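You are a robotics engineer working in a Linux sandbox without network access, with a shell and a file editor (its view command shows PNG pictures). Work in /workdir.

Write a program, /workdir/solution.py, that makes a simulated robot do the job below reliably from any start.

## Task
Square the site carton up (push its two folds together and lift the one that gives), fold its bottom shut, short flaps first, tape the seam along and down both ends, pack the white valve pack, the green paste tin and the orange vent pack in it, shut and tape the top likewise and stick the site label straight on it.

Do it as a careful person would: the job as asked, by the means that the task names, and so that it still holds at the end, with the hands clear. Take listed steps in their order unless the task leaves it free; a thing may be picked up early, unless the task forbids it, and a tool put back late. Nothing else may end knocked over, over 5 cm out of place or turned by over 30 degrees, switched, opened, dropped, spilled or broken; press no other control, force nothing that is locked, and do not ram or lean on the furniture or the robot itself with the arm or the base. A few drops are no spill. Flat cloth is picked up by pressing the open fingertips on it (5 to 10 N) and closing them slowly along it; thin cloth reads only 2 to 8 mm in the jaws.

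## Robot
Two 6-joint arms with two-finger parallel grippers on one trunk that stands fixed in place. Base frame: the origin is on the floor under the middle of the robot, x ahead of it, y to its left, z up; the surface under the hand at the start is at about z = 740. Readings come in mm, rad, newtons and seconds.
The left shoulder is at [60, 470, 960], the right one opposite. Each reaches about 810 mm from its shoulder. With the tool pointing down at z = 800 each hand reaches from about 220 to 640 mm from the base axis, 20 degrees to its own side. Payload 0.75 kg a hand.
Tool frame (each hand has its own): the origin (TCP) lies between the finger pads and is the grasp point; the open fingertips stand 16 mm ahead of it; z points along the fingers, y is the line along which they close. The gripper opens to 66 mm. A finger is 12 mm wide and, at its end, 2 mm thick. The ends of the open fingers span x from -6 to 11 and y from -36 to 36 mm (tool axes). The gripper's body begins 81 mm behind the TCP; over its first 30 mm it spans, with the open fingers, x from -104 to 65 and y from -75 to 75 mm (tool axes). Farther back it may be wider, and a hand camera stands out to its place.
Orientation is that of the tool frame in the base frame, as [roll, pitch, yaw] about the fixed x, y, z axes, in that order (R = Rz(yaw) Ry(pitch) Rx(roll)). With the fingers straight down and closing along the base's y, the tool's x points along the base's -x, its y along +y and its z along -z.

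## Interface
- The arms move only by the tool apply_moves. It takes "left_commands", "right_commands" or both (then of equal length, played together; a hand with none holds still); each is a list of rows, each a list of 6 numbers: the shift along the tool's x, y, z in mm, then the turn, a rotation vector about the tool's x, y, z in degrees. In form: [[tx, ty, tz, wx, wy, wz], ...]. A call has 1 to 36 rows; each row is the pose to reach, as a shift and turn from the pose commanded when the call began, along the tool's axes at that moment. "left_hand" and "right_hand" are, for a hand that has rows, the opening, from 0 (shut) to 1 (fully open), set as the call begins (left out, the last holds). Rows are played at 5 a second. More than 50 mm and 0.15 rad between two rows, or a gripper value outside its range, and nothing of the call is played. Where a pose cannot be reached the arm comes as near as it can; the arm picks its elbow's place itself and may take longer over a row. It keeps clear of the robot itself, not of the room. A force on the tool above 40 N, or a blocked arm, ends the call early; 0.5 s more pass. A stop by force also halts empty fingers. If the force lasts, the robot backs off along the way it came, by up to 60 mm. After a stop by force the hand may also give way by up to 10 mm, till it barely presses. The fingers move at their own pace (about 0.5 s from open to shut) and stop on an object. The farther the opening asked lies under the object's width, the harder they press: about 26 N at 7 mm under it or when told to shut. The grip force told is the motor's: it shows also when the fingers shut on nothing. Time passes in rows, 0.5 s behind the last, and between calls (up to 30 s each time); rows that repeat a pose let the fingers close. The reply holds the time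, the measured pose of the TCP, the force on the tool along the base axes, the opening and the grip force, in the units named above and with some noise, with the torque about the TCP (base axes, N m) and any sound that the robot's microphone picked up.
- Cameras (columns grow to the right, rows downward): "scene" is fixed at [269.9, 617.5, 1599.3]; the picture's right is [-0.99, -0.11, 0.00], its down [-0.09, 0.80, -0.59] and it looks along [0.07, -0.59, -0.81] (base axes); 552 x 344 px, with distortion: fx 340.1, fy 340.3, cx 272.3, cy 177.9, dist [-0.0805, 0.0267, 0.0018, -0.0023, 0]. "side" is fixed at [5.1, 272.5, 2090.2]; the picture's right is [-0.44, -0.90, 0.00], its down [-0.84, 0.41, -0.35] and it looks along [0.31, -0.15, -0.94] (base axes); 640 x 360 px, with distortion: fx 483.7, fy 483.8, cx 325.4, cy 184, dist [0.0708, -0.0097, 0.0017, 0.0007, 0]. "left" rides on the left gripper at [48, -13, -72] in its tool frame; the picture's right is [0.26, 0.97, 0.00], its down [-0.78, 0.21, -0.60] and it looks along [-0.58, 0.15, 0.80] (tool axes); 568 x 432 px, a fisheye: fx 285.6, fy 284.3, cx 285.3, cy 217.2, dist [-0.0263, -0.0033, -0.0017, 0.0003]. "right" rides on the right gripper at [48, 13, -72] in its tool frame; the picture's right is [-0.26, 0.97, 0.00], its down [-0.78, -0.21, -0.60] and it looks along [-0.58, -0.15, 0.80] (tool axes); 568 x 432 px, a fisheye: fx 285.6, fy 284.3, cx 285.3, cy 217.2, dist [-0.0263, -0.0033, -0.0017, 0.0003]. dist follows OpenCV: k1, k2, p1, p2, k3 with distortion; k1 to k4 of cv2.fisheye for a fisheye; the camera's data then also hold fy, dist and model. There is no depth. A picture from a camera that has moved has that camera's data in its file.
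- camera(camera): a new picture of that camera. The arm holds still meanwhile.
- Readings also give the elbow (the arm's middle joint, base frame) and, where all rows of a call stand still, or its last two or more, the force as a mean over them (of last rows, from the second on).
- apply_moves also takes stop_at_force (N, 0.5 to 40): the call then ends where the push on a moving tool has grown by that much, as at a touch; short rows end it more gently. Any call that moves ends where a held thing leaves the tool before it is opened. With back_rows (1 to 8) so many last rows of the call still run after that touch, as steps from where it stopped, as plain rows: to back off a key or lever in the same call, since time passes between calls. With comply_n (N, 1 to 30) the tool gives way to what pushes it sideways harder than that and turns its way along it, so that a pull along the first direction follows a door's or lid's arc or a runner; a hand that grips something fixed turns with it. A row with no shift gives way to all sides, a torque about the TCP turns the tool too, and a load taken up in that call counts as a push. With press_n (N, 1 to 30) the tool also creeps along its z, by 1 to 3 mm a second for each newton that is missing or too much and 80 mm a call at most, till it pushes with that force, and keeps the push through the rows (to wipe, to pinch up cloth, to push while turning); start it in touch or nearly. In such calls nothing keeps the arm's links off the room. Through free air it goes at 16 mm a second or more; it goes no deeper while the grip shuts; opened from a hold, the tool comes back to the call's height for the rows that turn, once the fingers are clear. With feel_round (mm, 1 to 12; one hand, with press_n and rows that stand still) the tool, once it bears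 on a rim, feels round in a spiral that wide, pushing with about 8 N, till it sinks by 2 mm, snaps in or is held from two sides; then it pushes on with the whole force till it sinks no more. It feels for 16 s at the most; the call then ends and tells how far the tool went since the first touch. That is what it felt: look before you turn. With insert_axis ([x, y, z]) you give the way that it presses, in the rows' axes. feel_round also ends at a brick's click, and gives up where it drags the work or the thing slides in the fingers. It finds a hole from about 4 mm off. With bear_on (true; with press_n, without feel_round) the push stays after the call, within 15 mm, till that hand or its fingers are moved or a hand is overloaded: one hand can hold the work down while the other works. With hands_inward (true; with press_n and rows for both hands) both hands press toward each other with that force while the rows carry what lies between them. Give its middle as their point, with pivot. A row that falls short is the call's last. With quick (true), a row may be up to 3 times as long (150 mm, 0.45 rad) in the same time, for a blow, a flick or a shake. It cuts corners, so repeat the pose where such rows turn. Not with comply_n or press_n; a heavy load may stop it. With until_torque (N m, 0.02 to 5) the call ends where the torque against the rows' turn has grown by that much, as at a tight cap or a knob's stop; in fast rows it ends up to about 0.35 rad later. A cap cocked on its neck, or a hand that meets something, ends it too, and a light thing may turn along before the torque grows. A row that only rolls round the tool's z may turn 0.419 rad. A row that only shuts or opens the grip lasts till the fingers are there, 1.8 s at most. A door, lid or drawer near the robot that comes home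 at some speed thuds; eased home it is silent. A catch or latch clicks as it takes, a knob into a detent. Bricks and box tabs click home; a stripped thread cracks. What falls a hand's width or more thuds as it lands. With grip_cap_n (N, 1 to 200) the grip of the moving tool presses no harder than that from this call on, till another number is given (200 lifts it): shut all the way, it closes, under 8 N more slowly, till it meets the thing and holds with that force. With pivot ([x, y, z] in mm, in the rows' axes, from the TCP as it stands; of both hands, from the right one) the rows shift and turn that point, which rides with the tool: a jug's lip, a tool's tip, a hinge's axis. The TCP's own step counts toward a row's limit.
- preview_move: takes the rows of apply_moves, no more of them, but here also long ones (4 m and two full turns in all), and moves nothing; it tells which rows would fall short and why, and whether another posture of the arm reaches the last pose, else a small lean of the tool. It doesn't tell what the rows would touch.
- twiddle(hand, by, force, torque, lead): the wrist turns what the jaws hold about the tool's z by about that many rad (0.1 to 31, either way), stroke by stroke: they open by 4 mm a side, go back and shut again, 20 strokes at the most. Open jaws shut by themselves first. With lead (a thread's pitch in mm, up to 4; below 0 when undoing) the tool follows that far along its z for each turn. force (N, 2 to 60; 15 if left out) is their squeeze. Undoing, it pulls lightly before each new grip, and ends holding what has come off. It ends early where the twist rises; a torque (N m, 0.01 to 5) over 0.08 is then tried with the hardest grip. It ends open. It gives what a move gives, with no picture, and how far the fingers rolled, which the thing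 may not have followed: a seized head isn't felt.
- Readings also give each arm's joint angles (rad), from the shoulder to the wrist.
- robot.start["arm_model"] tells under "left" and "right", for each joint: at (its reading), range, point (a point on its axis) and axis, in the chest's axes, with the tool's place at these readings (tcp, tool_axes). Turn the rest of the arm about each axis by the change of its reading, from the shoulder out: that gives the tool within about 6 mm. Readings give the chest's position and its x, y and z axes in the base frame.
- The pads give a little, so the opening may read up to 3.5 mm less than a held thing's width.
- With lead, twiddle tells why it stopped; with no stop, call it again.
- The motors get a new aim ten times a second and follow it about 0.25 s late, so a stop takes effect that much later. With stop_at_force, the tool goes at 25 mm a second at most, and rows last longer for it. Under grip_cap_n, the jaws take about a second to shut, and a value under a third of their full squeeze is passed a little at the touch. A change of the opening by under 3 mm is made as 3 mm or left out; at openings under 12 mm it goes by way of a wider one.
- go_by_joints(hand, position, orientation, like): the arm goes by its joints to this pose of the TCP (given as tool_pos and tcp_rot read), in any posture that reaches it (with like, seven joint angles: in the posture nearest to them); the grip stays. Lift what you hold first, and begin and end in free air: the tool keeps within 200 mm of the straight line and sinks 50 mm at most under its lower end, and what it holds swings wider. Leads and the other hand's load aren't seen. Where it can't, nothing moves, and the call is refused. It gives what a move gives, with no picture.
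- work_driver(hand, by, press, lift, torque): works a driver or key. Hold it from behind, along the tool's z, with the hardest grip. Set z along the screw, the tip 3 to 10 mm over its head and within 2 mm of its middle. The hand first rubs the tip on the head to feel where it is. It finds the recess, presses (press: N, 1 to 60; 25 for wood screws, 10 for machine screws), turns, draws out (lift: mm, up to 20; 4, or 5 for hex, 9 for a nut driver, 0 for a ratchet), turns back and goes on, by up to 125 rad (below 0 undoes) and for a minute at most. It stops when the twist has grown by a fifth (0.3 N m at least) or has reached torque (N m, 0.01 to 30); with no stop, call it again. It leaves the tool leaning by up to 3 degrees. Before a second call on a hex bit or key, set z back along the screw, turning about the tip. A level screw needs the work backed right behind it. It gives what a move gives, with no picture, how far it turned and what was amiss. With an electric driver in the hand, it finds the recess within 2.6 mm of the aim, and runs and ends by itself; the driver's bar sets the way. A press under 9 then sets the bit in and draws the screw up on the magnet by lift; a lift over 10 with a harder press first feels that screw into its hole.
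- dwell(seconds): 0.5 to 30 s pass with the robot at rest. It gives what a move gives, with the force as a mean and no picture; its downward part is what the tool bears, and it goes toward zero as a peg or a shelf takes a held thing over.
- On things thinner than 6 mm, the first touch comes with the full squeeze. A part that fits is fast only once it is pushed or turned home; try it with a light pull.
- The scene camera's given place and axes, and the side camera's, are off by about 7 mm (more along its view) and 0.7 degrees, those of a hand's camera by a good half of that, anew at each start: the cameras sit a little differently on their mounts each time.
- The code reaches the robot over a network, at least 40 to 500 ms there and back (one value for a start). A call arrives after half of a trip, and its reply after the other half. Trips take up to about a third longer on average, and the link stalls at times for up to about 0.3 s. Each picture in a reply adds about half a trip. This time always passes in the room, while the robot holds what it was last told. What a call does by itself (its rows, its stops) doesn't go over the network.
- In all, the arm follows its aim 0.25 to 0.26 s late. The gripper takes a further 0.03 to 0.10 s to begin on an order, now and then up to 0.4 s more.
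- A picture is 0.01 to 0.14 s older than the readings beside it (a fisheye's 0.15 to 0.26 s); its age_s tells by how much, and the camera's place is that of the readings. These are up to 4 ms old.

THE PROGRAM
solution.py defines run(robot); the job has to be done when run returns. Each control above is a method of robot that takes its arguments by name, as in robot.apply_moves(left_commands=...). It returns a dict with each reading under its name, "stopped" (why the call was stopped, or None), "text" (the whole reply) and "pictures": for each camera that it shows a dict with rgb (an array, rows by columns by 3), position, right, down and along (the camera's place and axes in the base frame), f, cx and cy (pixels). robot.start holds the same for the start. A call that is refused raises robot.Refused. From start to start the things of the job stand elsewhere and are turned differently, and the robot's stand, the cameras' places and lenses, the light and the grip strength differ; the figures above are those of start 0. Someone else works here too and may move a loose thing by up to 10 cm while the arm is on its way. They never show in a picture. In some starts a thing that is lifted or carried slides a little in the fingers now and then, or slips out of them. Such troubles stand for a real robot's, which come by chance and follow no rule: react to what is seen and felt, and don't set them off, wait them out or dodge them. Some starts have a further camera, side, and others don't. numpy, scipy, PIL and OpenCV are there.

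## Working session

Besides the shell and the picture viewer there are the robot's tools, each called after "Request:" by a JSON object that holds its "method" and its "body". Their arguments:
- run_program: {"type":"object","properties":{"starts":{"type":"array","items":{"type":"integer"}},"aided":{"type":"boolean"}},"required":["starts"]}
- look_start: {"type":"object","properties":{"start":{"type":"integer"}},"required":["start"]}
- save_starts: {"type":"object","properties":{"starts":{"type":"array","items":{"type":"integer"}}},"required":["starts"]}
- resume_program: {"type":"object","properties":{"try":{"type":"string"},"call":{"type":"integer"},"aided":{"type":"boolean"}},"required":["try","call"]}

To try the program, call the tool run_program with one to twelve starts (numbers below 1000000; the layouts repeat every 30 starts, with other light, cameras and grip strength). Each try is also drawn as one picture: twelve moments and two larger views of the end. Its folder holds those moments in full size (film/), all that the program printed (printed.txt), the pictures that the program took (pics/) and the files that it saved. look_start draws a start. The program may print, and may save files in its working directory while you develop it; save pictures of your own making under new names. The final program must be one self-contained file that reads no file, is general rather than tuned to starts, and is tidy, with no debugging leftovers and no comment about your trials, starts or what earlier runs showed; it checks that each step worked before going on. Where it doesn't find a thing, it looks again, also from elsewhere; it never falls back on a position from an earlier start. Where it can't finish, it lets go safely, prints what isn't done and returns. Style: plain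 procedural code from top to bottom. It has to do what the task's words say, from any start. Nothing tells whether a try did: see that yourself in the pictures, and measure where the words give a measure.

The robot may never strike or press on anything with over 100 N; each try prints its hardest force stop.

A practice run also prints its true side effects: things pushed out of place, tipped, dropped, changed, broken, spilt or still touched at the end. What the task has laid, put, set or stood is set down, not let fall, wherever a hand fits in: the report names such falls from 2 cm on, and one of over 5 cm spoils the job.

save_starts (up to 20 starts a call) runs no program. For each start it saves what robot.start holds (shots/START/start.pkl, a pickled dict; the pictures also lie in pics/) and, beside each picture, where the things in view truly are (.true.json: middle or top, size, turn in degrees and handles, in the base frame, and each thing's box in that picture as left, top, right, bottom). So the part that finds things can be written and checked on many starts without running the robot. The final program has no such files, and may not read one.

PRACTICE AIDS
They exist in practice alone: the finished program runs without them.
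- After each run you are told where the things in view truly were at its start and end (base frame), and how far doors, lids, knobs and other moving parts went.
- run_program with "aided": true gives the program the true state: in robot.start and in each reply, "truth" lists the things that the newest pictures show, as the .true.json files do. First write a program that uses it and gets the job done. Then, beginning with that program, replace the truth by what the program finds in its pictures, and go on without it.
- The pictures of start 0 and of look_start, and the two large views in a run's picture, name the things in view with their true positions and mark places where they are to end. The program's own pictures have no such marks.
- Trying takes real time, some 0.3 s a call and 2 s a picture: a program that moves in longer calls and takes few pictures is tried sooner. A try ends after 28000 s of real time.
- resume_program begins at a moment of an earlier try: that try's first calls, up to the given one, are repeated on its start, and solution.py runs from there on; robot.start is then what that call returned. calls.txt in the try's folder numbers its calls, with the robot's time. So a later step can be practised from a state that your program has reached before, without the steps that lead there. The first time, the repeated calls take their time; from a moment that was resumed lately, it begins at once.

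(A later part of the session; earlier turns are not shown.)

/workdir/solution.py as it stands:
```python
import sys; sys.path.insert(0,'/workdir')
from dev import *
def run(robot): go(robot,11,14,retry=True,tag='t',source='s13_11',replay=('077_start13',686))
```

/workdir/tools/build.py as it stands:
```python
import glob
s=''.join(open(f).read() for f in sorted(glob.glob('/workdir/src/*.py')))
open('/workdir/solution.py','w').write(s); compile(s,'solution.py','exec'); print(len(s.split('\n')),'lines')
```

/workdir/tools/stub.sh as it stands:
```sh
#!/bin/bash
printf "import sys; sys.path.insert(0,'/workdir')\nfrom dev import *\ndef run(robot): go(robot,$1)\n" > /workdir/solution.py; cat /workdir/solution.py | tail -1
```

```bash
cd /workdir && cat src/e_things.py src/b_room.py
```

```text
# ---------------------------------------------------------------- finding the things

# Each thing's parts (size, colour, middle, corners), in a frame that lies on the bench under it.
THINGS = {
    "flat carton": [((372, 254, 9), "card", (0, 0, 4.5), 4)],
    "feeder": [((114, 76, 1), "white", (0, 0, 75.2), 4), ((110, 120, 74), "slate", (32, 0, 37), 4)],
    "tape gun": [((133, 21, 30), "blue", (-87, -18, 29), 4), ((74, 74, 1), "blue", (34, 8, 53.5), 20),
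                 ((110, 110, 48), "tape", (34, 8, 29), 24), ((25, 25, 50), "dark", (141, -50, 29), 12)],
    "leaflet": [((50, 420, 1), "white", (25, 0, 0), 4)],
    "valve pack": [((95, 48, 38), "pale", (0, 0, 19), 4)],
    "paste tin": [((53, 53, 36), "green", (0, 0, 18), 16)],
    "vent pack": [((60, 42, 32), "orange", (0, 0, 16), 4), ((60, 13, 0.4), "pale", (0, 0, 32.2), 4)],
}
# How a thing may also lie once it has fallen: the gun on its other face, a good on its side or end.
TIPPED = {
    "tape gun": [[((118, 21, 30), "blue", (-94, 18, 21), 4), ((74, 74, 1), "blue", (34, -8, 53.5), 20),
                  ((110, 110, 48), "tape", (34, -8, 29), 24), ((25, 25, 50), "dark", (141, 50, 33), 12),
                  ((120, 56, 2), "pale", (20, 3, 56), 4)]],
    "valve pack": [[((95, 38, 48), "pale", (0, 0, 24), 4)]],
    "paste tin": [[((50, 36, 46), "green", (0, 0, 23), 4)]],
    "vent pack": [[((60, 32, 42), "orange", (0, 0, 21), 4)], [((42, 32, 60), "orange", (0, 0, 30), 4)]],
}
GOODS = ("valve pack", "paste tin", "vent pack")


def shape(name, T):
    if name == "leaflet":
        return [part(T @ spun(-61.3 * Y), (309, 420, 1), "white", (154.5, 0, 0))]
    return [part(T, *piece) for piece in S["parts"][name]]


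def is_round(name):
    return S["parts"][name][0][3] > 4


def stains(views, points, colour):
    """How much of a colour the pictures show at an array of points, and where any of them sees it."""
    total = weight = np.zeros(points.shape[:2])
    for view in views:
        both, inside = sampled(view, points, np.dstack([tones(view), uncovered(view)]))
        way = points - view["place"][:3, 3]
        share = inside * (both[..., 3] > 0.9) * (view["f"] * way[..., 2] / (way ** 2).sum(2)) ** 2
        total, weight = total + share * likeness(both[..., :3], colour), weight + share
    return (total / (weight + 1e-9)).astype(np.float32), weight > 0


def spot(pieces, views, middle, span, yaws, allowed=None):
    """The likeliest places (x, y, yaw) for a thing, by the colours of its parts' tops."""
    corner, count = np.asarray(middle[:2]) - span, (np.full(2, 2) * span / 4).astype(int)
    rim = int(max(np.hypot(*size[:2]) / 2 + np.hypot(*centre[:2]) for size, _, centre, _ in pieces) / 4) + 5
    scores = np.zeros((len(yaws), count[1], count[0]))
    for size, colour, centre, corners in pieces:
        top = BENCH + centre[2] + size[2] / 2
        found = stains(views, grid([*(corner - 4 * rim), top], 4 * X, 4 * Y, *(count + 2 * rim)), colour)[0]
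        for score, yaw in zip(scores, yaws):
            T, ring, _, _ = part(placed(0, 0, yaw), size, colour, centre, corners)
            inside = np.zeros((2 * rim + 1, 2 * rim + 1), np.float32)
            cv2.fillConvexPoly(inside, (4 * at(T, np.c_[ring, 0 * ring[:, 0]])[:, :2] + 16 * rim).astype(np.int32), 1, shift=4)
            around = cv2.dilate(inside, np.ones((9, 9))) - inside
            score += cv2.matchTemplate(found, inside / inside.sum() - around / around.sum(), cv2.TM_CCORR)
    points = grid([*corner, BENCH], 4 * X, 4 * Y, *count)
    if allowed:
        scores *= allowed(points)
    best = []
    for _ in range(3):
        k, row, column = np.unravel_index(scores.argmax(), scores.shape)
        best.append((scores.max() / len(pieces), [*points[row, column, :2], yaws[k]]))
        scores *= np.linalg.norm(points - points[row, column], axis=2) > 30
    return best


def note(name, T):
    """Remember where a thing is, also as something to keep clear of."""
    S["at"][name] = T
    S["room"][name] = as_blocks(shape(name, T))
    if name == "tape gun":
        S["room"][name].append(block(T, [90, 56, 58], [108, 0.68 * S["parts"][name][3][2][1], 29]))


def find(name, views, near=None, within=150):
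    """Look for a thing in some pictures, near a place or all over the bench. True if it was found."""
    def allowed(points):
        free = points[..., 0] > S["edge"] - 10
        for other_name, T in S["at"].items():
            if other_name != name and other_name in S["room"] and other_name != "leaflet":
                for size, _, centre, _ in S["parts"][other_name]:
                    free &= (np.abs(at(inv(T), points) - centre)[..., :2] > np.array(size[:2]) / 2).any(2)
        return free & (points[..., 1] < S["left edge"])

    middle, span = ((570, -100), np.array([380, 700])) if near is None else (near[:3, 3], np.full(2, within))
    yaws = {"flat carton": range(-180, 0, 4), "leaflet": range(-40, 41, 4), "feeder": range(-72, 73, 6),
            "tape gun": range(-180, 180, 6)}.get(name, range(-90, 90, 10))
    tries = []
    for parts in [THINGS[name], *TIPPED[name]] if name in S["fallen"] else [S["parts"][name]]:
        S["parts"][name] = parts
        for score, guess in spot(parts, views, middle, span, [0] if is_round(name) else list(yaws), allowed):
            close = [view for view in views if in_picture(view, project(view, [*guess[:2], BENCH + 30]), -60)]
            close.sort(key=lambda view: np.linalg.norm(view["place"][:3, 3] - [*guess[:2], BENCH]))
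            numbers, share, _ = fit(lambda p: shape(name, placed(*p)), guess, [20, 20, 0.01 if is_round(name) else 10],
                                    close[:6], [name], 30 if name == "leaflet" else 14)
            tries.append((score + share + 0.05 * (parts == THINGS[name]), score, share, numbers, parts))
    _, score, share, numbers, S["parts"][name] = max(tries, key=lambda t: t[0])
    S["quality"] = [(round(t[1], 2), round(t[2], 2), t[3].round()) for t in tries]
    if score < 0.15 or share < 0.25:
        return False
    note(name, placed(*numbers))
    return True


def bench_edge(views, corner, outward, along, steps, length):
    """How far outward from a corner of the searched strip the bench ends: where it gets darker and colder."""
    points = grid([*corner, BENCH], 3 * outward, 8 * along, steps, length // 8)
    drops = []
    for view in views:
        both, inside = sampled(view, points, np.dstack([tones(view), uncovered(view)]))
        level, shown = both[..., :3] @ [3, 0, 1], inside & (both[..., 3] > 0.9) & (likeness(both[..., :3], "card") < 0.5)
        drops.append(np.ma.masked_array(np.clip(level[:, :-3] - level[:, 3:], -0.4, 0.4), ~(shown[:, :-3] & shown[:, 3:])))
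    drops = np.ma.concatenate(drops)
    return 3 * (np.argmax(drops.sum(0).filled(0) / (drops.count(0) + 40)) + 1.5)


def take_stock():
    """Survey the bench and find its edges and all things on it."""
    for _ in range(2):
        views = survey()
        balance(views)
        S["edge"] = 420 - bench_edge(views, (420, -550), -X, Y, 85, 900)
        S["left edge"] = 280 + bench_edge(views, (S["edge"] + 20, 280), Y, X, 130, 400)
        furnish(S["edge"])
        missing = [name for name in THINGS if not find(name, views)]
        if not missing:
            S["gun rest"], S["gun slant"] = S["at"]["tape gun"], 45
            return
    raise Trouble("not found on the bench: " + ", ".join(missing))


# ---------------------------------------------------------------- keeping clear

def lattice(xs, ys, zs, radius):
    return np.array([[x, y, z, radius] for x in xs for y in ys for z in zs], float)


FINGER = np.vstack([lattice(np.array([-1, 0, 1]) * wide + (z + 64) / 24, [r, thick - r], [z], r)
                    for z, wide, thick, r in ((14, 4, 2, 1), (4, 6, 6, 2), (-8, 9, 10, 3), (-20, 11, 14, 4),
                                              (-34, 14, 21, 5), (-48, 18, 26, 6), (-64, 18, 26, 6))])
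HAND = np.vstack([lattice([-11, 11], np.linspace(-64, 64, 9), [-86], 11),
                  lattice([30, 52], [-22, 0, 22], [-80], 14),
                  lattice([-46, -65, -84, -103], [-11, 11], [-107, -125], 11),
                  lattice([0], [0], np.linspace(-125, -205, 5), 38)])


def grip_balls(width):
    """The gripper as balls (x, y, z, radius) in the tool frame."""
    finger = FINGER + [0, width / 2, 0, 0]
    return np.vstack([finger, finger * [1, -1, 1, 1], HAND])


def moved(T, balls):
    return np.column_stack([at(T, balls[:, :3]), balls[:, 3]])


def arm_balls(hand, q, width=None, laden=True):
    upper, fore, _, T = links(hand, q)
    held = [moved(T, S["held"][hand])] if laden and S["held"][hand] is not None else []
    return np.vstack([moved(T, grip_balls(opening(hand) if width is None else width)),
                      moved(fore, lattice([0], [0], np.linspace(0, 280, 8), 38)),
                      moved(upper, lattice([0], [0], [180, 240, 290], 45))] + held)


def block(T, size, centre=(0, 0, 0)):
    return inv(T @ pose(centre)), np.asarray(size, float) / 2


def room(skip=()):
    return [b for name, blocks in S["room"].items() if name not in skip for b in blocks]


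def distance(balls, blocks):
    """The least distance between some balls and some blocks."""
    if not blocks:
        return 999.0
    back, half = np.array([b[0] for b in blocks]), np.array([b[1] for b in blocks])
    d = np.abs(balls[:, :3] @ back[:, :3, :3].transpose(0, 2, 1) + back[:, None, :3, 3]) - half[:, None]
    return (np.linalg.norm(np.maximum(d, 0), axis=2) + np.minimum(d.max(2), 0) - balls[:, 3]).min()


def apart(a, b):
    a, b = a[a[:, 3] > 4.5], b[b[:, 3] > 4.5]
    d2 = (a[:, :3] ** 2).sum(1)[:, None] + (b[:, :3] ** 2).sum(1) - 2 * a[:, :3] @ b[:, :3].T
    return (np.sqrt(np.maximum(d2, 0)) - a[:, 3:] - b[:, 3]).min()


def other(hand):
    return "left" if hand == "right" else "right"


def ease(q):
    """Degrees to the nearest joint limit or stretched joint, where the wrist's counts as well."""
    return leeway(q) if q is None else min(leeway(q), np.degrees(q[4]) - 8)


def margin(hand, poses, skip=(), width=None, beside=None, extra=()):
    """How well an arm can take a run of poses: the least of its clearance (mm) and three times its ease.

    It is to keep clear of the room, of some extra blocks and of the balls beside it."""
    path = [inverse(hand, T) for T in poses]
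    least = 3 * min(ease(q) for q in path)
    if least < 0:
        return least - 50
    if len(path) > 1 and np.abs(np.diff(path, axis=0)).max() > 1.7:
        return -50.0
    blocks = room(skip) + list(extra)
    for q in path:
        balls = arm_balls(hand, q, width)
        least = min(least, distance(balls, blocks), 999 if beside is None else apart(balls, beside))
    return least


def choose(rate, options, enough=20.0):
    """The first option that is rated well enough, or else the best one; with its rating."""
    best = (-9999.0, None)
    for option in options:
        best = max(best, (rate(*option), option), key=lambda b: b[0])
        if best[0] >= enough:
            break
    return best


def route(hand, goal, skip=(), keep=25.0):
    """Corners of a way in joint angles that keeps clear of the room and the other arm."""
    start, blocks, partner = S["aim"][hand], room(skip), arm_balls(other(hand), S["aim"][other(hand)])

    def free(q):
        balls = arm_balls(hand, q)
        return min(distance(balls, blocks), apart(balls, partner) - 10)

    ends = [(q, free(q) - 2) for q in (start, goal)]

    def passable(a, b):
        count = int(np.abs(b - a) @ [600, 600, 500, 250, 300, 150] / 25) + 2
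        way = np.linspace(a, b, count)
        for q in way[np.argsort(np.arange(count) * 0.618 % 1)]:
            if free(q) < min(keep, *(there + 40 * np.abs(q - end).max() for end, there in ends)):
                return False
        return True

    if passable(start, goal):
        return [start, goal]
    chance = np.random.default_rng(0)
    trees = [[[start]], [[goal]]]
    for k in range(900):
        mine, theirs = trees[k % 2], trees[1 - k % 2]
        way = mine[chance.integers(len(mine))]
        lift = np.array([0, -0.5, -0.2, 0, 0, 0]) * chance.random()
        q = way[-1] + (theirs[0][0] - way[-1]) * chance.random() * 0.5 + lift + chance.normal(0, 0.08 + k / 2500, 6)
        if ease(q) < 2 or not passable(way[-1], q):
            continue
        mine.append(way + [q])
        for rest in sorted(theirs, key=lambda w: np.abs(w[-1] - q).sum())[:2]:
            if passable(q, rest[-1]):
                corners = mine[-1] + rest[::-1] if k % 2 == 0 else rest + mine[-1][::-1]
                short = [0]
                while short[-1] < len(corners) - 1:
                    i = short[-1]
                    short.append(next(j for j in range(len(corners) - 1, i, -1)
                                      if j == i + 1 or passable(corners[i], corners[j])))
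                return [corners[i] for i in short]
    raise Trouble(f"no clear way was found for the {hand} arm")


def make_way(hand, poses):
    """Park the other arm, if it is idle and would be in the way at some poses."""
    idle = other(hand)
    if opening(idle) > 60 and not S["push"][idle].any():
        beside = arm_balls(idle, S["aim"][idle])
        if min(apart(arm_balls(hand, q), beside) for q in solved(hand, poses)) < 45:
            travel(idle, PARKED)


def travel(hand, goal, skip=(), speed=200, then=(), **options):
    """Take an arm through free air to joint angles, or to a tool pose from which it then goes on through others."""
    if goal.shape == (4, 4):
        make_way(hand, [goal, *then])
        goal = solved(hand, [goal])[0]
    for q in route(hand, goal, skip)[1:]:
        swing({hand: q}, speed, **options)


def backed(T, by):
    return T @ pose([0, 0, -by])


def withdraw(hand, back=0.0, rise=0.0, speed=70):
    """Draw a hand back along its fingers and then lift it, as far as its joints allow."""
    T = tool(hand)
    way = [backed(T, d) for d in np.arange(5, back + 1, 5)] + [shifted(backed(T, back), d * Z) for d in np.arange(5, rise + 1, 5)]
    way = [W for W in way if leeway(inverse(hand, W)) > 1]
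    if way:
        follow({hand: way}, speed)


def furnish(edge):
    """The fixed things: the bench from its front edge on, and the robot's own stand."""
    S["room"]["bench"] = [block(pose([edge + 400, 0, BENCH - 100]), [800, 2400, 200])]
    S["room"]["stand"] = [block(pose([-10, 0, 735]), [400, 1300, 200])]
```

```bash
cd /workdir && python3 tools/build.py && cat tools/dryall.sh && nproc
```

```text
2526 lines
cd /workdir; (timeout 570 python tools/dry.py $(seq 0 2 28) > /tmp/d1.txt 2>&1 &  timeout 570 python tools/dry.py $(seq 1 2 29) > /tmp/d2.txt 2>&1; wait); cat /tmp/d1.txt /tmp/d2.txt | sed -E 's/ [0-9]+:[0-9]+\/[0-4]\b//g' | cut -c1-300
2
```

Request:
{"method": "run_program", "body": {"starts": [37]}}

```text
start 37: the program ran to its end; ended at 1783 s after 827 calls; force stops 0; side effects: none; picture: runs/079_start37/film.png
truly, at the start (base frame, mm): site carton middle [436.0, -107.0, 742.0], turned -86.0 degrees; white valve pack middle [322.0, 173.0, 759.0], turned 131.0 degrees; site carton inside top [391.0, -109.0, 818.0], turned -86.0 degrees; green paste tin middle [375.0, 342.0, 758.0], turned 79.0 degrees; orange vent pack middle [456.0, 257.0, 756.0], turned -59.0 degrees; site label middle [560.0, 132.0, 815.0], turned -72.0 degrees; site carton left bottom flap middle [349.0, -77.0, 748.0], turned to 0.0 degrees (shut 90.0, open 0.0); site carton front bottom flap middle [347.0, -112.0, 742.0], turned to 0.0 degrees (shut 90.0, open 0.0); site carton left wall middle [434.0, -72.0, 748.0], turned to 2.0 degrees (shut 90.0, open 0.0); site carton left top flap middle [518.0, -66.0, 748.0], turned to 0.0 degrees (shut 90.0, open 0.0); site carton back bottom flap middle [357.0, -262.0, 751.0], turned to 0.0 degrees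 (shut 90.0, open 0.0); site carton front top flap middle [524.0, -101.0, 742.0], turned to 0.0 degrees (shut 90.0, open 0.0); site carton back wall middle [445.0, -256.0, 751.0], turned to 178.0 degrees (shut 90.0, open 0.0); site carton back top flap middle [534.0, -251.0, 751.0], turned to 0.0 degrees (shut 90.0, open 0.0); label feeder middle [585.0, 140.0, 777.0], turned -72.0 degrees
truly, at the end (base frame, mm): site carton middle [460.0, -93.0, 792.0], turned -42.0 degrees; white valve pack middle [368.0, -99.0, 766.0], turned -129.0 degrees; site carton inside top [409.0, -150.0, 748.0], turned -42.0 degrees; green paste tin middle [479.0, -170.0, 765.0], turned 51.0 degrees; orange vent pack middle [425.0, -130.0, 759.0], turned -131.0 degrees; site label middle [431.0, -123.0, 845.0], turned -131.0 degrees; blue tape gun middle [456.0, -465.0, 769.0], turned 22.0 degrees; site carton back top flap middle [382.0, -178.0, 843.0], turned to 90.2 degrees (shut 90.0, open 0.0); site carton right top flap middle [464.0, -198.0, 839.0], turned to 90.0 degrees (shut 90.0, open 0.0); site carton back wall middle [357.0, -207.0, 792.0], turned to 89.4 degrees (shut 90.0, open 0.0)
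truly, parts that move: site carton left bottom flap turns from 90 (shut) to 0 (open) degrees: 0 at the start, 0 to 136.3 on the way, 89.7 at the end; site carton front bottom flap turns from 90 (shut) to 0 (open) degrees: 0 at the start, -4.5 to 90.3 on the way, 90 at the end; site carton left wall turns from 90 (shut) to 0 (open) degrees: 2 at the start, 2 to 135 on the way, 90.6 at the end; site carton left top flap turns from 90 (shut) to 0 (open) degrees: 0 at the start, 0 to 125.8 on the way, 90 at the end; site carton back bottom flap turns from 90 (shut) to 0 (open) degrees: 0 at the start, -0.3 to 90.3 on the way, 90 at the end; site carton front top flap turns from 90 (shut) to 0 (open) degrees: 0 at the start, -1 to 90.3 on the way, 90.3 at the end; site carton back wall turns from 90 (shut) to 0 (open) degrees: 178 at the start, 45 to 178 on the way, 89.4 at the end; site carton back top flap turns from 90 (shut) to 0 (open) degrees: 0 at the start, -1.8 to 90.3 on the way, 90.2 at the end
spans 345.0011187154829 348.8796179937041
Tape: 227 mm along the seam, and down the ends 50 mm and 50 mm
Packed valve pack 0.34314942359924316
Packed paste tin 0.9297349452972412
Packed vent pack 0.6190099120140076
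Tape: 227 mm along the seam, and down the ends 50 mm and 50 mm
Label left 0.024444856 0.91389894
Label: 1.1 degrees askew [-1.29301046 34.06842512  1.06146557] 0.95
The carton is packed, taped and labelled.
```

View /workdir/runs/079_start37/film.png

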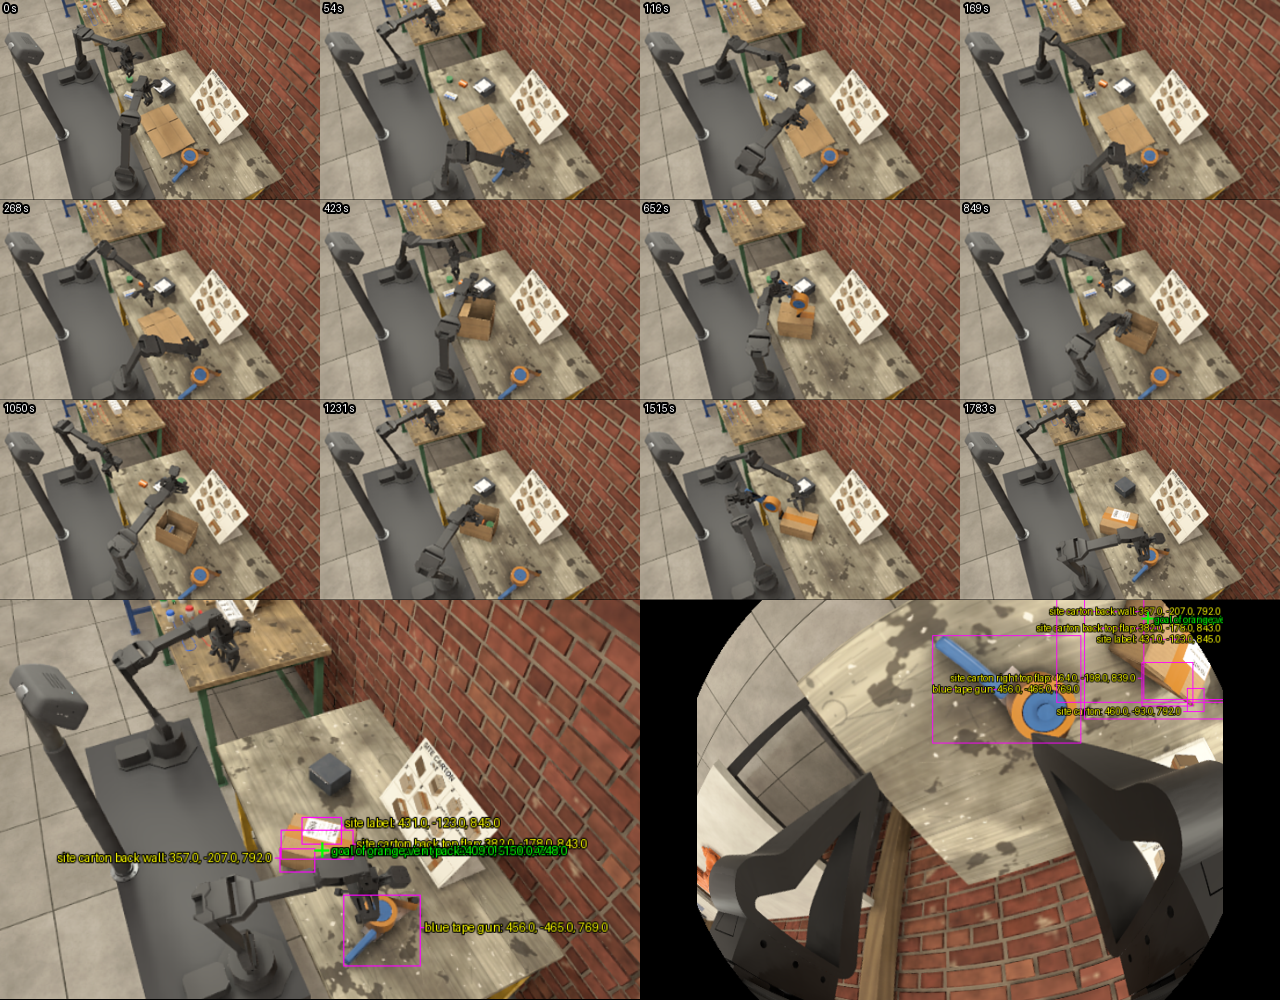

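```bash
cd /workdir && cp solution.py old/solution_079.py && tools/stub.sh "0,14,retry=True"; ls runs/079_start37; df -h . | tail -1
```

```text
def run(robot): go(robot,0,14,retry=True)
calls.txt
film
film.png
pics
printed.txt
solution.py
/dev/vda        252G  7.2G   75G   9% /
```

Request:
{"method": "run_program", "body": {"starts": [0,3,6,8,15,17,18,19], "aided": true}}

```text
start 0: the program ran to its end; ended at 1745 s after 868 calls; force stops 0; side effects: none; picture: runs/080_start0/film.png
truly, at the start (base frame, mm): site carton middle [462.0, -67.0, 742.0], turned -129.0 degrees; white valve pack middle [324.0, 153.0, 759.0], turned -93.0 degrees; site carton inside top [428.0, -39.0, 818.0], turned -129.0 degrees; green paste tin middle [417.0, 369.0, 758.0], turned 136.0 degrees; orange vent pack middle [303.0, 369.0, 756.0], turned 7.0 degrees; site label middle [481.0, 210.0, 815.0], turned -122.0 degrees; site carton back bottom flap middle [299.0, -127.0, 751.0], turned to 0.0 degrees (shut 90.0, open 0.0); site carton back wall middle [368.0, -184.0, 751.0], turned to 178.0 degrees (shut 90.0, open 0.0); site carton front bottom flap middle [393.0, -11.0, 742.0], turned to 0.0 degrees (shut 90.0, open 0.0); site carton left bottom flap middle [419.0, 14.0, 748.0], turned to 0.0 degrees (shut 90.0, open 0.0); site carton left wall middle [484.0, -40.0, 748.0], turned to 2.0 degrees (shut 90.0, open 0.0); site carton back top flap middle [436.0, -240.0, 751.0], turned to 0.0 degrees (shut 90.0, open 0.0); label feeder middle [503.0, 196.0, 777.0], turned -122.0 degrees; site carton front top flap middle [531.0, -123.0, 742.0], turned to 0.0 degrees (shut 90.0, open 0.0); site carton left top flap middle [550.0, -94.0, 748.0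], turned to 0.0 degrees (shut 90.0, open 0.0); blue tape gun middle [409.0, -432.0, 769.0], turned 14.0 degrees
truly, at the end (base frame, mm): site carton middle [472.0, -98.0, 792.0], turned -43.0 degrees; white valve pack middle [380.0, -104.0, 766.0], turned -131.0 degrees; site carton inside top [420.0, -155.0, 748.0], turned -43.0 degrees; green paste tin middle [488.0, -179.0, 765.0], turned 104.0 degrees; orange vent pack middle [440.0, -132.0, 759.0], turned 46.0 degrees; site label middle [441.0, -128.0, 845.0], turned -133.0 degrees; blue tape gun middle [435.0, -432.0, 769.0], turned 14.0 degrees; site carton right top flap middle [474.0, -204.0, 839.0], turned to 90.0 degrees (shut 90.0, open 0.0); site carton back top flap middle [393.0, -182.0, 843.0], turned to 90.1 degrees (shut 90.0, open 0.0); site carton back wall middle [367.0, -210.0, 792.0], turned to 89.3 degrees (shut 90.0, open 0.0); site carton right wall middle [502.0, -230.0, 792.0], turned to 90.7 degrees (shut 90.0, open 0.0)
truly, parts that move: site carton back bottom flap turns from 90 (shut) to 0 (open) degrees: 0 at the start, 0 to 90.3 on the way, 90 at the end; site carton back wall turns from 90 (shut) to 0 (open) degrees: 178 at the start, 45 to 178 on the way, 89.3 at the end; site carton front bottom flap turns from 90 (shut) to 0 (open) degrees: 0 at the start, -3.9 to 90.3 on the way, 90 at the end; site carton left bottom flap turns from 90 (shut) to 0 (open) degrees: 0 at the start, 0 to 136.7 on the way, 89.7 at the end; site carton left wall turns from 90 (shut) to 0 (open) degrees: 2 at the start, 2 to 135 on the way, 90.7 at the end; site carton back top flap turns from 90 (shut) to 0 (open) degrees: 0 at the start, -0.9 to 90.3 on the way, 90.1 at the end; site carton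 front top flap turns from 90 (shut) to 0 (open) degrees: 0 at the start, -0.2 to 90.3 on the way, 90.3 at the end; site carton left top flap turns from 90 (shut) to 0 (open) degrees: 0 at the start, 0 to 127.1 on the way, 90 at the end

start 3: the program ran to its end; ended at 1767 s after 849 calls; force stops 0; side effects: none; picture: runs/080_start3/film.png
truly, at the start (base frame, mm): site carton middle [415.0, 25.0, 742.0], turned -90.0 degrees; white valve pack middle [358.0, 182.0, 759.0], turned 168.0 degrees; site carton inside top [370.0, 25.0, 818.0], turned -90.0 degrees; green paste tin middle [583.0, 135.0, 758.0], turned -13.0 degrees; orange vent pack middle [320.0, 335.0, 756.0], turned 155.0 degrees; site label middle [530.0, 250.0, 815.0], turned -90.0 degrees; site carton front bottom flap middle [326.0, 25.0, 742.0], turned to 0.0 degrees (shut 90.0, open 0.0); site carton back bottom flap middle [326.0, -125.0, 751.0], turned to 0.0 degrees (shut 90.0, open 0.0); site carton left bottom flap middle [330.0, 60.0, 748.0], turned to 0.0 degrees (shut 90.0, open 0.0); site carton right bottom flap middle [330.0, -160.0, 744.0], turned to -0.0 degrees (shut 90.0, open 0.0); site carton back wall middle [415.0, -125.0, 751.0], turned to 178.0 degrees (shut 90.0, open 0.0); site carton left wall middle [415.0, 60.0, 748.0], turned to 2.0 degrees (shut 90.0, open 0.0); site carton right wall middle [415.0, -160.0, 744.0], turned to 2.0 degrees (shut 90.0, open 0.0); site carton front top flap middle [504.0, 25.0, 742.0], turned to 0.0 degrees (shut 90.0, open 0.0); site carton left top flap middle [500.0, 60.0, 748.0], turned to 0.0 degrees (shut 90.0, open 0.0); site carton back top flap middle [504.0, -125.0, 751.0], turned to 0.0 degrees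 (shut 90.0, open 0.0)
truly, at the end (base frame, mm): site carton middle [462.0, -90.0, 792.0], turned -40.0 degrees; white valve pack middle [368.0, -95.0, 766.0], turned 53.0 degrees; green paste tin middle [481.0, -165.0, 765.0], turned -94.0 degrees; orange vent pack middle [424.0, -129.0, 759.0], turned 50.0 degrees; site label middle [428.0, -122.0, 845.0], turned -129.0 degrees; blue tape gun middle [423.0, -381.0, 769.0], turned 22.0 degrees; site carton back top flap middle [384.0, -176.0, 843.0], turned to 90.1 degrees (shut 90.0, open 0.0); site carton right top flap middle [468.0, -193.0, 839.0], turned to 90.0 degrees (shut 90.0, open 0.0); site carton back wall middle [360.0, -205.0, 792.0], turned to 88.0 degrees (shut 90.0, open 0.0)
truly, parts that move: site carton front bottom flap turns from 90 (shut) to 0 (open) degrees: 0 at the start, -9.7 to 90.3 on the way, 90 at the end; site carton back bottom flap turns from 90 (shut) to 0 (open) degrees: 0 at the start, 0 to 90.3 on the way, 90 at the end; site carton left bottom flap turns from 90 (shut) to 0 (open) degrees: 0 at the start, 0 to 132.4 on the way, 89.7 at the end; site carton right bottom flap turns from 90 (shut) to 0 (open) degrees: -0 at the start, -0 to 130.7 on the way, 89.7 at the end; site carton back wall turns from 90 (shut) to 0 (open) degrees: 178 at the start, 45 to 178 on the way, 88 at the end; site carton left wall turns from 90 (shut) to 0 (open) degrees: 2 at the start, 2 to 135 on the way, 92 at the end; site carton right wall turns from 90 (shut) to 0 (open) degrees: 2 at the start, 2 to 135 on the way, 92 at the end; site carton front top flap turns from 90 (shut) to 0 (open) degrees: 0 at the start, -0.3 to 90.3 on the way, 90.3 at the end

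start 6: the program ran to its end; ended at 2040 s after 898 calls; force stops 0; side effects: none; picture: runs/080_start6/film.png
truly, at the start (base frame, mm): white valve pack middle [357.0, 89.0, 759.0], turned 55.0 degrees; site carton inside top [484.0, -220.0, 818.0], turned -101.0 degrees; green paste tin middle [457.0, 204.0, 758.0], turned -17.0 degrees; orange vent pack middle [562.0, 146.0, 756.0], turned -82.0 degrees; site label middle [580.0, 0.0, 815.0], turned -90.0 degrees; site carton left bottom flap middle [452.0, -178.0, 748.0], turned to 0.0 degrees (shut 90.0, open 0.0); site carton front bottom flap middle [441.0, -211.0, 742.0], turned to 0.0 degrees (shut 90.0, open 0.0); site carton back bottom flap middle [413.0, -359.0, 751.0], turned to 0.0 degrees (shut 90.0, open 0.0); site carton left wall middle [535.0, -194.0, 748.0], turned to 2.0 degrees (shut 90.0, open 0.0); label feeder middle [606.0, 0.0, 777.0], turned -90.0 degrees; site carton back wall middle [500.0, -376.0, 751.0], turned to 178.0 degrees (shut 90.0, open 0.0); site carton left top flap middle [618.0, -210.0, 748.0], turned to 0.0 degrees (shut 90.0, open 0.0); site carton right wall middle [493.0, -410.0, 744.0], turned to 2.0 degrees (shut 90.0, open 0.0); site carton front top flap middle [615.0, -245.0, 742.0], turned to 0.0 degrees (shut 90.0, open 0.0)
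truly, at the end (base frame, mm): site carton middle [479.0, -115.0, 792.0], turned -37.0 degrees; white valve pack middle [390.0, -123.0, 766.0], turned 54.0 degrees; green paste tin middle [504.0, -187.0, 765.0], turned -33.0 degrees; orange vent pack middle [446.0, -154.0, 759.0], turned 52.0 degrees; site label middle [450.0, -147.0, 845.0], turned -126.0 degrees; blue tape gun middle [463.0, -632.0, 769.0], turned 10.0 degrees; site carton back top flap middle [409.0, -206.0, 843.0], turned to 90.2 degrees (shut 90.0, open 0.0); site carton back wall middle [386.0, -236.0, 792.0], turned to 89.6 degrees (shut 90.0, open 0.0); site carton right top flap middle [491.0, -220.0, 839.0], turned to 90.0 degrees (shut 90.0, open 0.0)
truly, parts that move: site carton left bottom flap turns from 90 (shut) to 0 (open) degrees: 0 at the start, -0.1 to 137.6 on the way, 89.7 at the end; site carton front bottom flap turns from 90 (shut) to 0 (open) degrees: 0 at the start, -2.5 to 90.3 on the way, 90 at the end; site carton back bottom flap turns from 90 (shut) to 0 (open) degrees: 0 at the start, -0.2 to 90.3 on the way, 90 at the end; site carton left wall turns from 90 (shut) to 0 (open) degrees: 2 at the start, 2 to 135 on the way, 90.4 at the end; site carton back wall turns from 90 (shut) to 0 (open) degrees: 178 at the start, 45 to 178 on the way, 89.6 at the end; site carton left top flap turns from 90 (shut) to 0 (open) degrees: 0 at the start, 0 to 124.8 on the way, 90 at the end; site carton right wall turns from 90 (shut) to 0 (open) degrees: 2 at the start, 2 to 135 on the way, 90.4 at the end; site carton front top flap turns from 90 (shut) to 0 (open) degrees: 0 at the start, -1.2 to 90.3 on the way, 90.3 at the end

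start 8: the program ran to its end; ended at 2127 s after 1019 calls; force stops 0; side effects: none; picture: runs/080_start8/film.png
truly, at the start (base frame, mm): white valve pack middle [437.0, 188.0, 759.0], turned 77.0 degrees; site carton inside top [492.0, -154.0, 818.0], turned -95.0 degrees; green paste tin middle [501.0, 67.0, 758.0], turned -51.0 degrees; orange vent pack middle [617.0, 264.0, 756.0], turned -139.0 degrees; site label middle [630.0, 100.0, 815.0], turned -90.0 degrees; site carton front bottom flap middle [448.0, -150.0, 742.0], turned to 0.0 degrees (shut 90.0, open 0.0); site carton left bottom flap middle [455.0, -115.0, 748.0], turned to 0.0 degrees (shut 90.0, open 0.0); site carton back bottom flap middle [436.0, -299.0, 751.0], turned to 0.0 degrees (shut 90.0, open 0.0); site carton left wall middle [540.0, -122.0, 748.0], turned to 2.0 degrees (shut 90.0, open 0.0); site carton back wall middle [525.0, -307.0, 751.0], turned to 178.0 degrees (shut 90.0, open 0.0); site carton left top flap middle [624.0, -129.0, 748.0], turned to 0.0 degrees (shut 90.0, open 0.0); site carton front top flap middle [625.0, -165.0, 742.0], turned to 0.0 degrees (shut 90.0, open 0.0); site carton back top flap middle [613.0, -314.0, 751.0], turned to 0.0 degrees (shut 90.0, open 0.0); label feeder middle [656.0, 100.0, 777.0], turned -90.0 degrees; blue tape gun middle [519.0, -531.0, 769.0], turned 10.0 degrees
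truly, at the end (base frame, mm): site carton middle [514.0, -85.0, 792.0], turned -35.0 degrees; white valve pack middle [425.0, -104.0, 766.0], turned -123.0 degrees; site carton inside top [469.0, -148.0, 748.0], turned -35.0 degrees; green paste tin middle [543.0, -165.0, 765.0], turned -55.0 degrees; orange vent pack middle [485.0, -128.0, 759.0], turned -126.0 degrees; site label middle [485.0, -122.0, 845.0], turned -126.0 degrees; blue tape gun middle [519.0, -530.0, 769.0], turned 10.0 degrees; site carton back top flap middle [446.0, -179.0, 843.0], turned to 90.1 degrees (shut 90.0, open 0.0); site carton back wall middle [424.0, -210.0, 792.0], turned to 89.9 degrees (shut 90.0, open 0.0)
truly, parts that move: site carton front bottom flap turns from 90 (shut) to 0 (open) degrees: 0 at the start, -5.6 to 90.3 on the way, 90 at the end; site carton left bottom flap turns from 90 (shut) to 0 (open) degrees: 0 at the start, -0.3 to 136.4 on the way, 89.7 at the end; site carton back bottom flap turns from 90 (shut) to 0 (open) degrees: 0 at the start, -2.1 to 90.3 on the way, 90 at the end; site carton left wall turns from 90 (shut) to 0 (open) degrees: 2 at the start, 2 to 135 on the way, 90.1 at the end; site carton back wall turns from 90 (shut) to 0 (open) degrees: 178 at the start, 45 to 178 on the way, 89.9 at the end; site carton left top flap turns from 90 (shut) to 0 (open) degrees: 0 at the start, 0 to 123.7 on the way, 89.9 at the end; site carton front top flap turns from 90 (shut) to 0 (open) degrees: 0 at the start, -0.6 to 90.3 on the way, 90.2 at the end; site carton back top flap turns from 90 (shut) to 0 (open) degrees: 0 at the start, -2 to 90.3 on the way, 90.1 at the end

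start 15: the program ran to its end; ended at 2141 s after 1059 calls; force stops 0; side effects: none; picture: runs/080_start15/film.png
truly, at the start (base frame, mm): site carton middle [480.0, -35.0, 742.0], turned -77.0 degrees; white valve pack middle [320.0, 238.0, 759.0], turned -82.0 degrees; site carton inside top [436.0, -46.0, 818.0], turned -77.0 degrees; green paste tin middle [463.0, 207.0, 758.0], turned -78.0 degrees; orange vent pack middle [469.0, 373.0, 756.0], turned -125.0 degrees; site label middle [567.0, 234.0, 815.0], turned -106.0 degrees; site carton left bottom flap middle [389.0, -21.0, 748.0], turned to 0.0 degrees (shut 90.0, open 0.0); site carton front bottom flap middle [393.0, -56.0, 742.0], turned to 0.0 degrees (shut 90.0, open 0.0); label feeder middle [592.0, 227.0, 777.0], turned -106.0 degrees; site carton left wall middle [472.0, -1.0, 748.0], turned to 2.0 degrees (shut 90.0, open 0.0); site carton back bottom flap middle [428.0, -202.0, 751.0], turned to 0.0 degrees (shut 90.0, open 0.0); site carton left top flap middle [554.0, 19.0, 748.0], turned to 0.0 degrees (shut 90.0, open 0.0); site carton back wall middle [514.0, -181.0, 751.0], turned to 178.0 degrees (shut 90.0, open 0.0); site carton front top flap middle [566.0, -15.0, 742.0], turned to 0.0 degrees (shut 90.0, open 0.0); site carton right wall middle [522.0, -215.0, 744.0], turned to 2.0 degrees (shut 90.0, open 0.0)
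truly, at the end (base frame, mm): site carton middle [465.0, -106.0, 792.0], turned -43.0 degrees; white valve pack middle [379.0, -102.0, 766.0], turned 47.0 degrees; green paste tin middle [479.0, -184.0, 765.0], turned -88.0 degrees; orange vent pack middle [428.0, -145.0, 759.0], turned -132.0 degrees; site label middle [435.0, -135.0, 845.0], turned -133.0 degrees; blue tape gun middle [453.0, -472.0, 769.0], turned -10.0 degrees; site carton right top flap middle [466.0, -212.0, 839.0], turned to 89.9 degrees (shut 90.0, open 0.0); site carton back top flap middle [386.0, -190.0, 843.0], turned to 90.1 degrees (shut 90.0, open 0.0); site carton back wall middle [360.0, -218.0, 792.0], turned to 90.2 degrees (shut 90.0, open 0.0); site carton right wall middle [494.0, -239.0, 792.0], turned to 89.8 degrees (shut 90.0, open 0.0)
truly, parts that move: site carton left bottom flap turns from 90 (shut) to 0 (open) degrees: 0 at the start, 0 to 138.1 on the way, 89.7 at the end; site carton front bottom flap turns from 90 (shut) to 0 (open) degrees: 0 at the start, -4.4 to 90.3 on the way, 90 at the end; site carton left wall turns from 90 (shut) to 0 (open) degrees: 2 at the start, 2 to 135 on the way, 89.8 at the end; site carton back bottom flap turns from 90 (shut) to 0 (open) degrees: 0 at the start, -0.1 to 90.3 on the way, 90 at the end; site carton left top flap turns from 90 (shut) to 0 (open) degrees: 0 at the start, 0 to 126.9 on the way, 89.9 at the end; site carton back wall turns from 90 (shut) to 0 (open) degrees: 178 at the start, 45 to 178 on the way, 90.2 at the end; site carton front top flap turns from 90 (shut) to 0 (open) degrees: 0 at the start, -1 to 90.3 on the way, 90.3 at the end; site carton right wall turns from 90 (shut) to 0 (open) degrees: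 2 at the start, 2 to 135 on the way, 89.8 at the end

start 17: the program ran to its end; ended at 1261 s after 611 calls; force stops 0; side effects: none; picture: runs/080_start17/film.png
truly, at the start (base frame, mm): white valve pack middle [378.0, 62.0, 759.0], turned 140.0 degrees; site carton inside top [420.0, -125.0, 818.0], turned -90.0 degrees; green paste tin middle [420.0, 254.0, 758.0], turned -157.0 degrees; orange vent pack middle [485.0, 51.0, 756.0], turned 91.0 degrees; site label middle [580.0, 100.0, 815.0], turned -90.0 degrees; site carton left bottom flap middle [380.0, -90.0, 748.0], turned to 0.0 degrees (shut 90.0, open 0.0); site carton front bottom flap middle [376.0, -125.0, 742.0], turned to 0.0 degrees (shut 90.0, open 0.0); site carton left wall middle [465.0, -90.0, 748.0], turned to 2.0 degrees (shut 90.0, open 0.0); site carton back bottom flap middle [376.0, -275.0, 751.0], turned to 0.0 degrees (shut 90.0, open 0.0); site carton right bottom flap middle [380.0, -310.0, 744.0], turned to -0.0 degrees (shut 90.0, open 0.0); site carton back wall middle [465.0, -275.0, 751.0], turned to 178.0 degrees (shut 90.0, open 0.0); site carton left top flap middle [550.0, -90.0, 748.0], turned to 0.0 degrees (shut 90.0, open 0.0); site carton front top flap middle [554.0, -125.0, 742.0], turned to 0.0 degrees (shut 90.0, open 0.0); site carton right wall middle [465.0, -310.0, 744.0], turned to 2.0 degrees (shut 90.0, open 0.0); site carton back top flap middle [554.0, -275.0, 751.0], turned to 0.0 degrees (shut 90.0, open 0.0); site carton right top flap middle [550.0, -310.0, 744.0], turned to -0.0 degrees (shut 90.0, open 0.0)
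truly, at the end (base frame, mm): site carton middle [536.0, -232.0, 792.0], turned -54.0 degrees; white valve pack middle [447.0, -216.0, 766.0], turned 37.0 degrees; site carton inside top [473.0, -277.0, 748.0], turned -54.0 degrees; green paste tin middle [537.0, -304.0, 765.0], turned 176.0 degrees; orange vent pack middle [516.0, 111.0, 756.0], turned 91.0 degrees; site label middle [580.0, 100.0, 815.0], turned -90.0 degrees; site carton back top flap middle [410.0, -320.0, 881.0], turned to 0.1 degrees (shut 90.0, open 0.0); site carton right top flap middle [538.0, -367.0, 877.0], turned to 0.0 degrees (shut 90.0, open 0.0); blue tape gun middle [470.0, -627.0, 769.0], turned 4.0 degrees; site carton back wall middle [410.0, -320.0, 792.0], turned to 89.3 degrees (shut 90.0, open 0.0); site carton right wall middle [538.0, -367.0, 792.0], turned to 90.7 degrees (shut 90.0, open 0.0); site carton front top flap middle [536.0, -232.0, 881.0], turned to -0.1 degrees (shut 90.0, open 0.0); site carton left top flap middle [408.0, -185.0, 877.0], turned to -0.0 degrees (shut 90.0, open 0.0); site carton back bottom flap middle [441.0, -298.0, 742.0], turned to 90.1 degrees (shut 90.0, open 0.0); site carton right bottom flap middle [516.0, -336.0, 746.0], turned to 89.8 degrees (shut 90.0, open 0.0)
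truly, parts that move: site carton left bottom flap turns from 90 (shut) to 0 (open) degrees: 0 at the start, -0.4 to 137.2 on the way, 89.8 at the end; site carton front bottom flap turns from 90 (shut) to 0 (open) degrees: 0 at the start, -7.9 to 90.3 on the way, 90.1 at the end; site carton left wall turns from 90 (shut) to 0 (open) degrees: 2 at the start, 2 to 135 on the way, 90.7 at the end; site carton back bottom flap turns from 90 (shut) to 0 (open) degrees: 0 at the start, -0.2 to 90.3 on the way, 90.1 at the end; site carton right bottom flap turns from 90 (shut) to 0 (open) degrees: -0 at the start, -0 to 132.9 on the way, 89.8 at the end; site carton back wall turns from 90 (shut) to 0 (open) degrees: 178 at the start, 45 to 178 on the way, 89.3 at the end; site carton left top flap turns from 90 (shut) to 0 (open) degrees: 0 at the start, 0 to 0 on the way, -0 at the end; site carton front top flap turns from 90 (shut) to 0 (open) degrees: 0 at the start, -0.2 to 4.1 on the way, -0.1 at the end

start 18: the program ran to its end; ended at 418 s after 202 calls; force stops 4, the hardest at 44 N; side effects: none; picture: runs/080_start18/film.png
truly, at the start (base frame, mm): white valve pack middle [387.0, 284.0, 759.0], turned 30.0 degrees; site carton inside top [418.0, -71.0, 818.0], turned -84.0 degrees; green paste tin middle [644.0, 158.0, 758.0], turned 81.0 degrees; orange vent pack middle [287.0, 13.0, 756.0], turned 73.0 degrees; site label middle [484.0, 141.0, 815.0], turned -95.0 degrees; label feeder middle [510.0, 139.0, 777.0], turned -95.0 degrees; site carton front bottom flap middle [374.0, -75.0, 742.0], turned to 0.0 degrees (shut 90.0, open 0.0); site carton left bottom flap middle [375.0, -40.0, 748.0], turned to 0.0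 degrees (shut 90.0, open 0.0); site carton back bottom flap middle [389.0, -224.0, 751.0], turned to 0.0 degrees (shut 90.0, open 0.0); site carton right bottom flap middle [396.0, -259.0, 744.0], turned to -0.0 degrees (shut 90.0, open 0.0); site carton left wall middle [459.0, -32.0, 748.0], turned to 2.0 degrees (shut 90.0, open 0.0); site carton back wall middle [477.0, -216.0, 751.0], turned to 178.0 degrees (shut 90.0, open 0.0); site carton right wall middle [481.0, -251.0, 744.0], turned to 2.0 degrees (shut 90.0, open 0.0); site carton left top flap middle [544.0, -23.0, 748.0], turned to 0.0 degrees (shut 90.0, open 0.0); site carton front top flap middle [551.0, -58.0, 742.0], turned to 0.0 degrees (shut 90.0, open 0.0); site carton back top flap middle [566.0, -207.0, 751.0], turned to 0.0 degrees (shut 90.0, open 0.0)
truly, at the end (base frame, mm): site carton middle [464.0, -86.0, 742.0], turned -86.0 degrees; white valve pack middle [387.0, 284.0, 759.0], turned 30.0 degrees; site carton inside top [420.0, -89.0, 818.0], turned -86.0 degrees; green paste tin middle [644.0, 158.0, 758.0], turned 81.0 degrees; orange vent pack middle [283.0, 180.0, 756.0], turned 73.0 degrees; site label middle [481.0, 147.0, 815.0], turned -99.0 degrees; blue tape gun middle [450.0, -623.0, 769.0], turned 14.0 degrees; site carton right bottom flap middle [391.0, -265.0, 783.0], turned to -0.0 degrees (shut 90.0, open 0.0); site carton back bottom flap middle [384.0, -217.0, 827.0], turned to 0.0 degrees (shut 90.0, open 0.0); site carton right wall middle [476.0, -260.0, 783.0], turned to 32.9 degrees (shut 90.0, open 0.0); site carton back wall middle [473.0, -211.0, 827.0], turned to 147.1 degrees (shut 90.0, open 0.0)
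truly, parts that move: site carton front bottom flap turns from 90 (shut) to 0 (open) degrees: 0 at the start, 0 to 0 on the way, 0 at the end; site carton left bottom flap turns from 90 (shut) to 0 (open) degrees: 0 at the start, 0 to 0 on the way, 0 at the end; site carton back bottom flap turns from 90 (shut) to 0 (open) degrees: 0 at the start, 0 to 0 on the way, 0 at the end; site carton right bottom flap turns from 90 (shut) to 0 (open) degrees: -0 at the start, -0 to -0 on the way, -0 at the end; site carton left wall turns from 90 (shut) to 0 (open) degrees: 2 at the start, 2 to 82.1 on the way, 32.9 at the end; site carton back wall turns from 90 (shut) to 0 (open) degrees: 178 at the start, 97.9 to 178 on the way, 147.1 at the end; site carton right wall turns from 90 (shut) to 0 (open) degrees: 2 at the start, 2 to 82.1 on the way, 32.9 at the end; site carton left top flap turns from 90 (shut) to 0 (open) degrees: 0 at the start, 0 to 0 on the way, 0 at the end

start 19: the program ran to its end; ended at 1656 s after 823 calls; force stops 0; side effects: none; picture: runs/080_start19/film.png
truly, at the start (base frame, mm): site carton middle [407.0, -155.0, 742.0], turned -68.0 degrees; white valve pack middle [381.0, 52.0, 759.0], turned 103.0 degrees; site carton inside top [365.0, -172.0, 818.0], turned -68.0 degrees; green paste tin middle [402.0, 211.0, 758.0], turned 176.0 degrees; orange vent pack middle [307.0, 237.0, 756.0], turned 20.0 degrees; site label middle [528.0, 108.0, 815.0], turned -107.0 degrees; site carton left bottom flap middle [315.0, -154.0, 748.0], turned to 0.0 degrees (shut 90.0, open 0.0); site carton front bottom flap middle [324.0, -188.0, 742.0], turned to 0.0 degrees (shut 90.0, open 0.0); site carton left wall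 middle [394.0, -123.0, 748.0], turned to 2.0 degrees (shut 90.0, open 0.0); label feeder middle [553.0, 101.0, 777.0], turned -107.0 degrees; site carton left top flap middle [473.0, -91.0, 748.0], turned to 0.0 degrees (shut 90.0, open 0.0); site carton back bottom flap middle [380.0, -327.0, 751.0], turned to 0.0 degrees (shut 90.0, open 0.0); site carton front top flap middle [489.0, -123.0, 742.0], turned to 0.0 degrees (shut 90.0, open 0.0); site carton back wall middle [462.0, -295.0, 751.0], turned to 178.0 degrees (shut 90.0, open 0.0); site carton right bottom flap middle [396.0, -359.0, 744.0], turned to -0.0 degrees (shut 90.0, open 0.0); site carton right wall middle [475.0, -327.0, 744.0], turned to 2.0 degrees (shut 90.0, open 0.0)
truly, at the end (base frame, mm): site carton middle [474.0, -94.0, 792.0], turned -41.0 degrees; white valve pack middle [383.0, -101.0, 766.0], turned 50.0 degrees; site carton inside top [424.0, -152.0, 748.0], turned -41.0 degrees; green paste tin middle [495.0, -166.0, 765.0], turned 165.0 degrees; orange vent pack middle [440.0, -133.0, 759.0], turned 49.0 degrees; site label middle [443.0, -126.0, 845.0], turned -129.0 degrees; blue tape gun middle [519.0, -492.0, 769.0], turned 5.0 degrees; site carton back top flap middle [397.0, -181.0, 843.0], turned to 90.2 degrees (shut 90.0, open 0.0); site carton right top flap middle [480.0, -200.0, 839.0], turned to 90.0 degrees (shut 90.0, open 0.0); site carton back wall middle [373.0, -210.0, 792.0], turned to 89.3 degrees (shut 90.0, open 0.0)
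truly, parts that move: site carton left bottom flap turns from 90 (shut) to 0 (open) degrees: 0 at the start, -0.3 to 136 on the way, 89.7 at the end; site carton front bottom flap turns from 90 (shut) to 0 (open) degrees: 0 at the start, -4 to 90.3 on the way, 90 at the end; site carton left wall turns from 90 (shut) to 0 (open) degrees: 2 at the start, 2 to 135 on the way, 90.7 at the end; site carton left top flap turns from 90 (shut) to 0 (open) degrees: 0 at the start, 0 to 127.1 on the way, 90 at the end; site carton back bottom flap turns from 90 (shut) to 0 (open) degrees: 0 at the start, -0.6 to 90.3 on the way, 90 at the end; site carton front top flap turns from 90 (shut) to 0 (open) degrees: 0 at the start, -1.2 to 90.3 on the way, 90.3 at the end; site carton back wall turns from 90 (shut) to 0 (open) degrees: 178 at the start, 45 to 178 on the way, 89.3 at the end; site carton right bottom flap turns from 90 (shut) to 0 (open) degrees: -0 at the start, -0 to 139.7 on the way, 89.7 at the end
```

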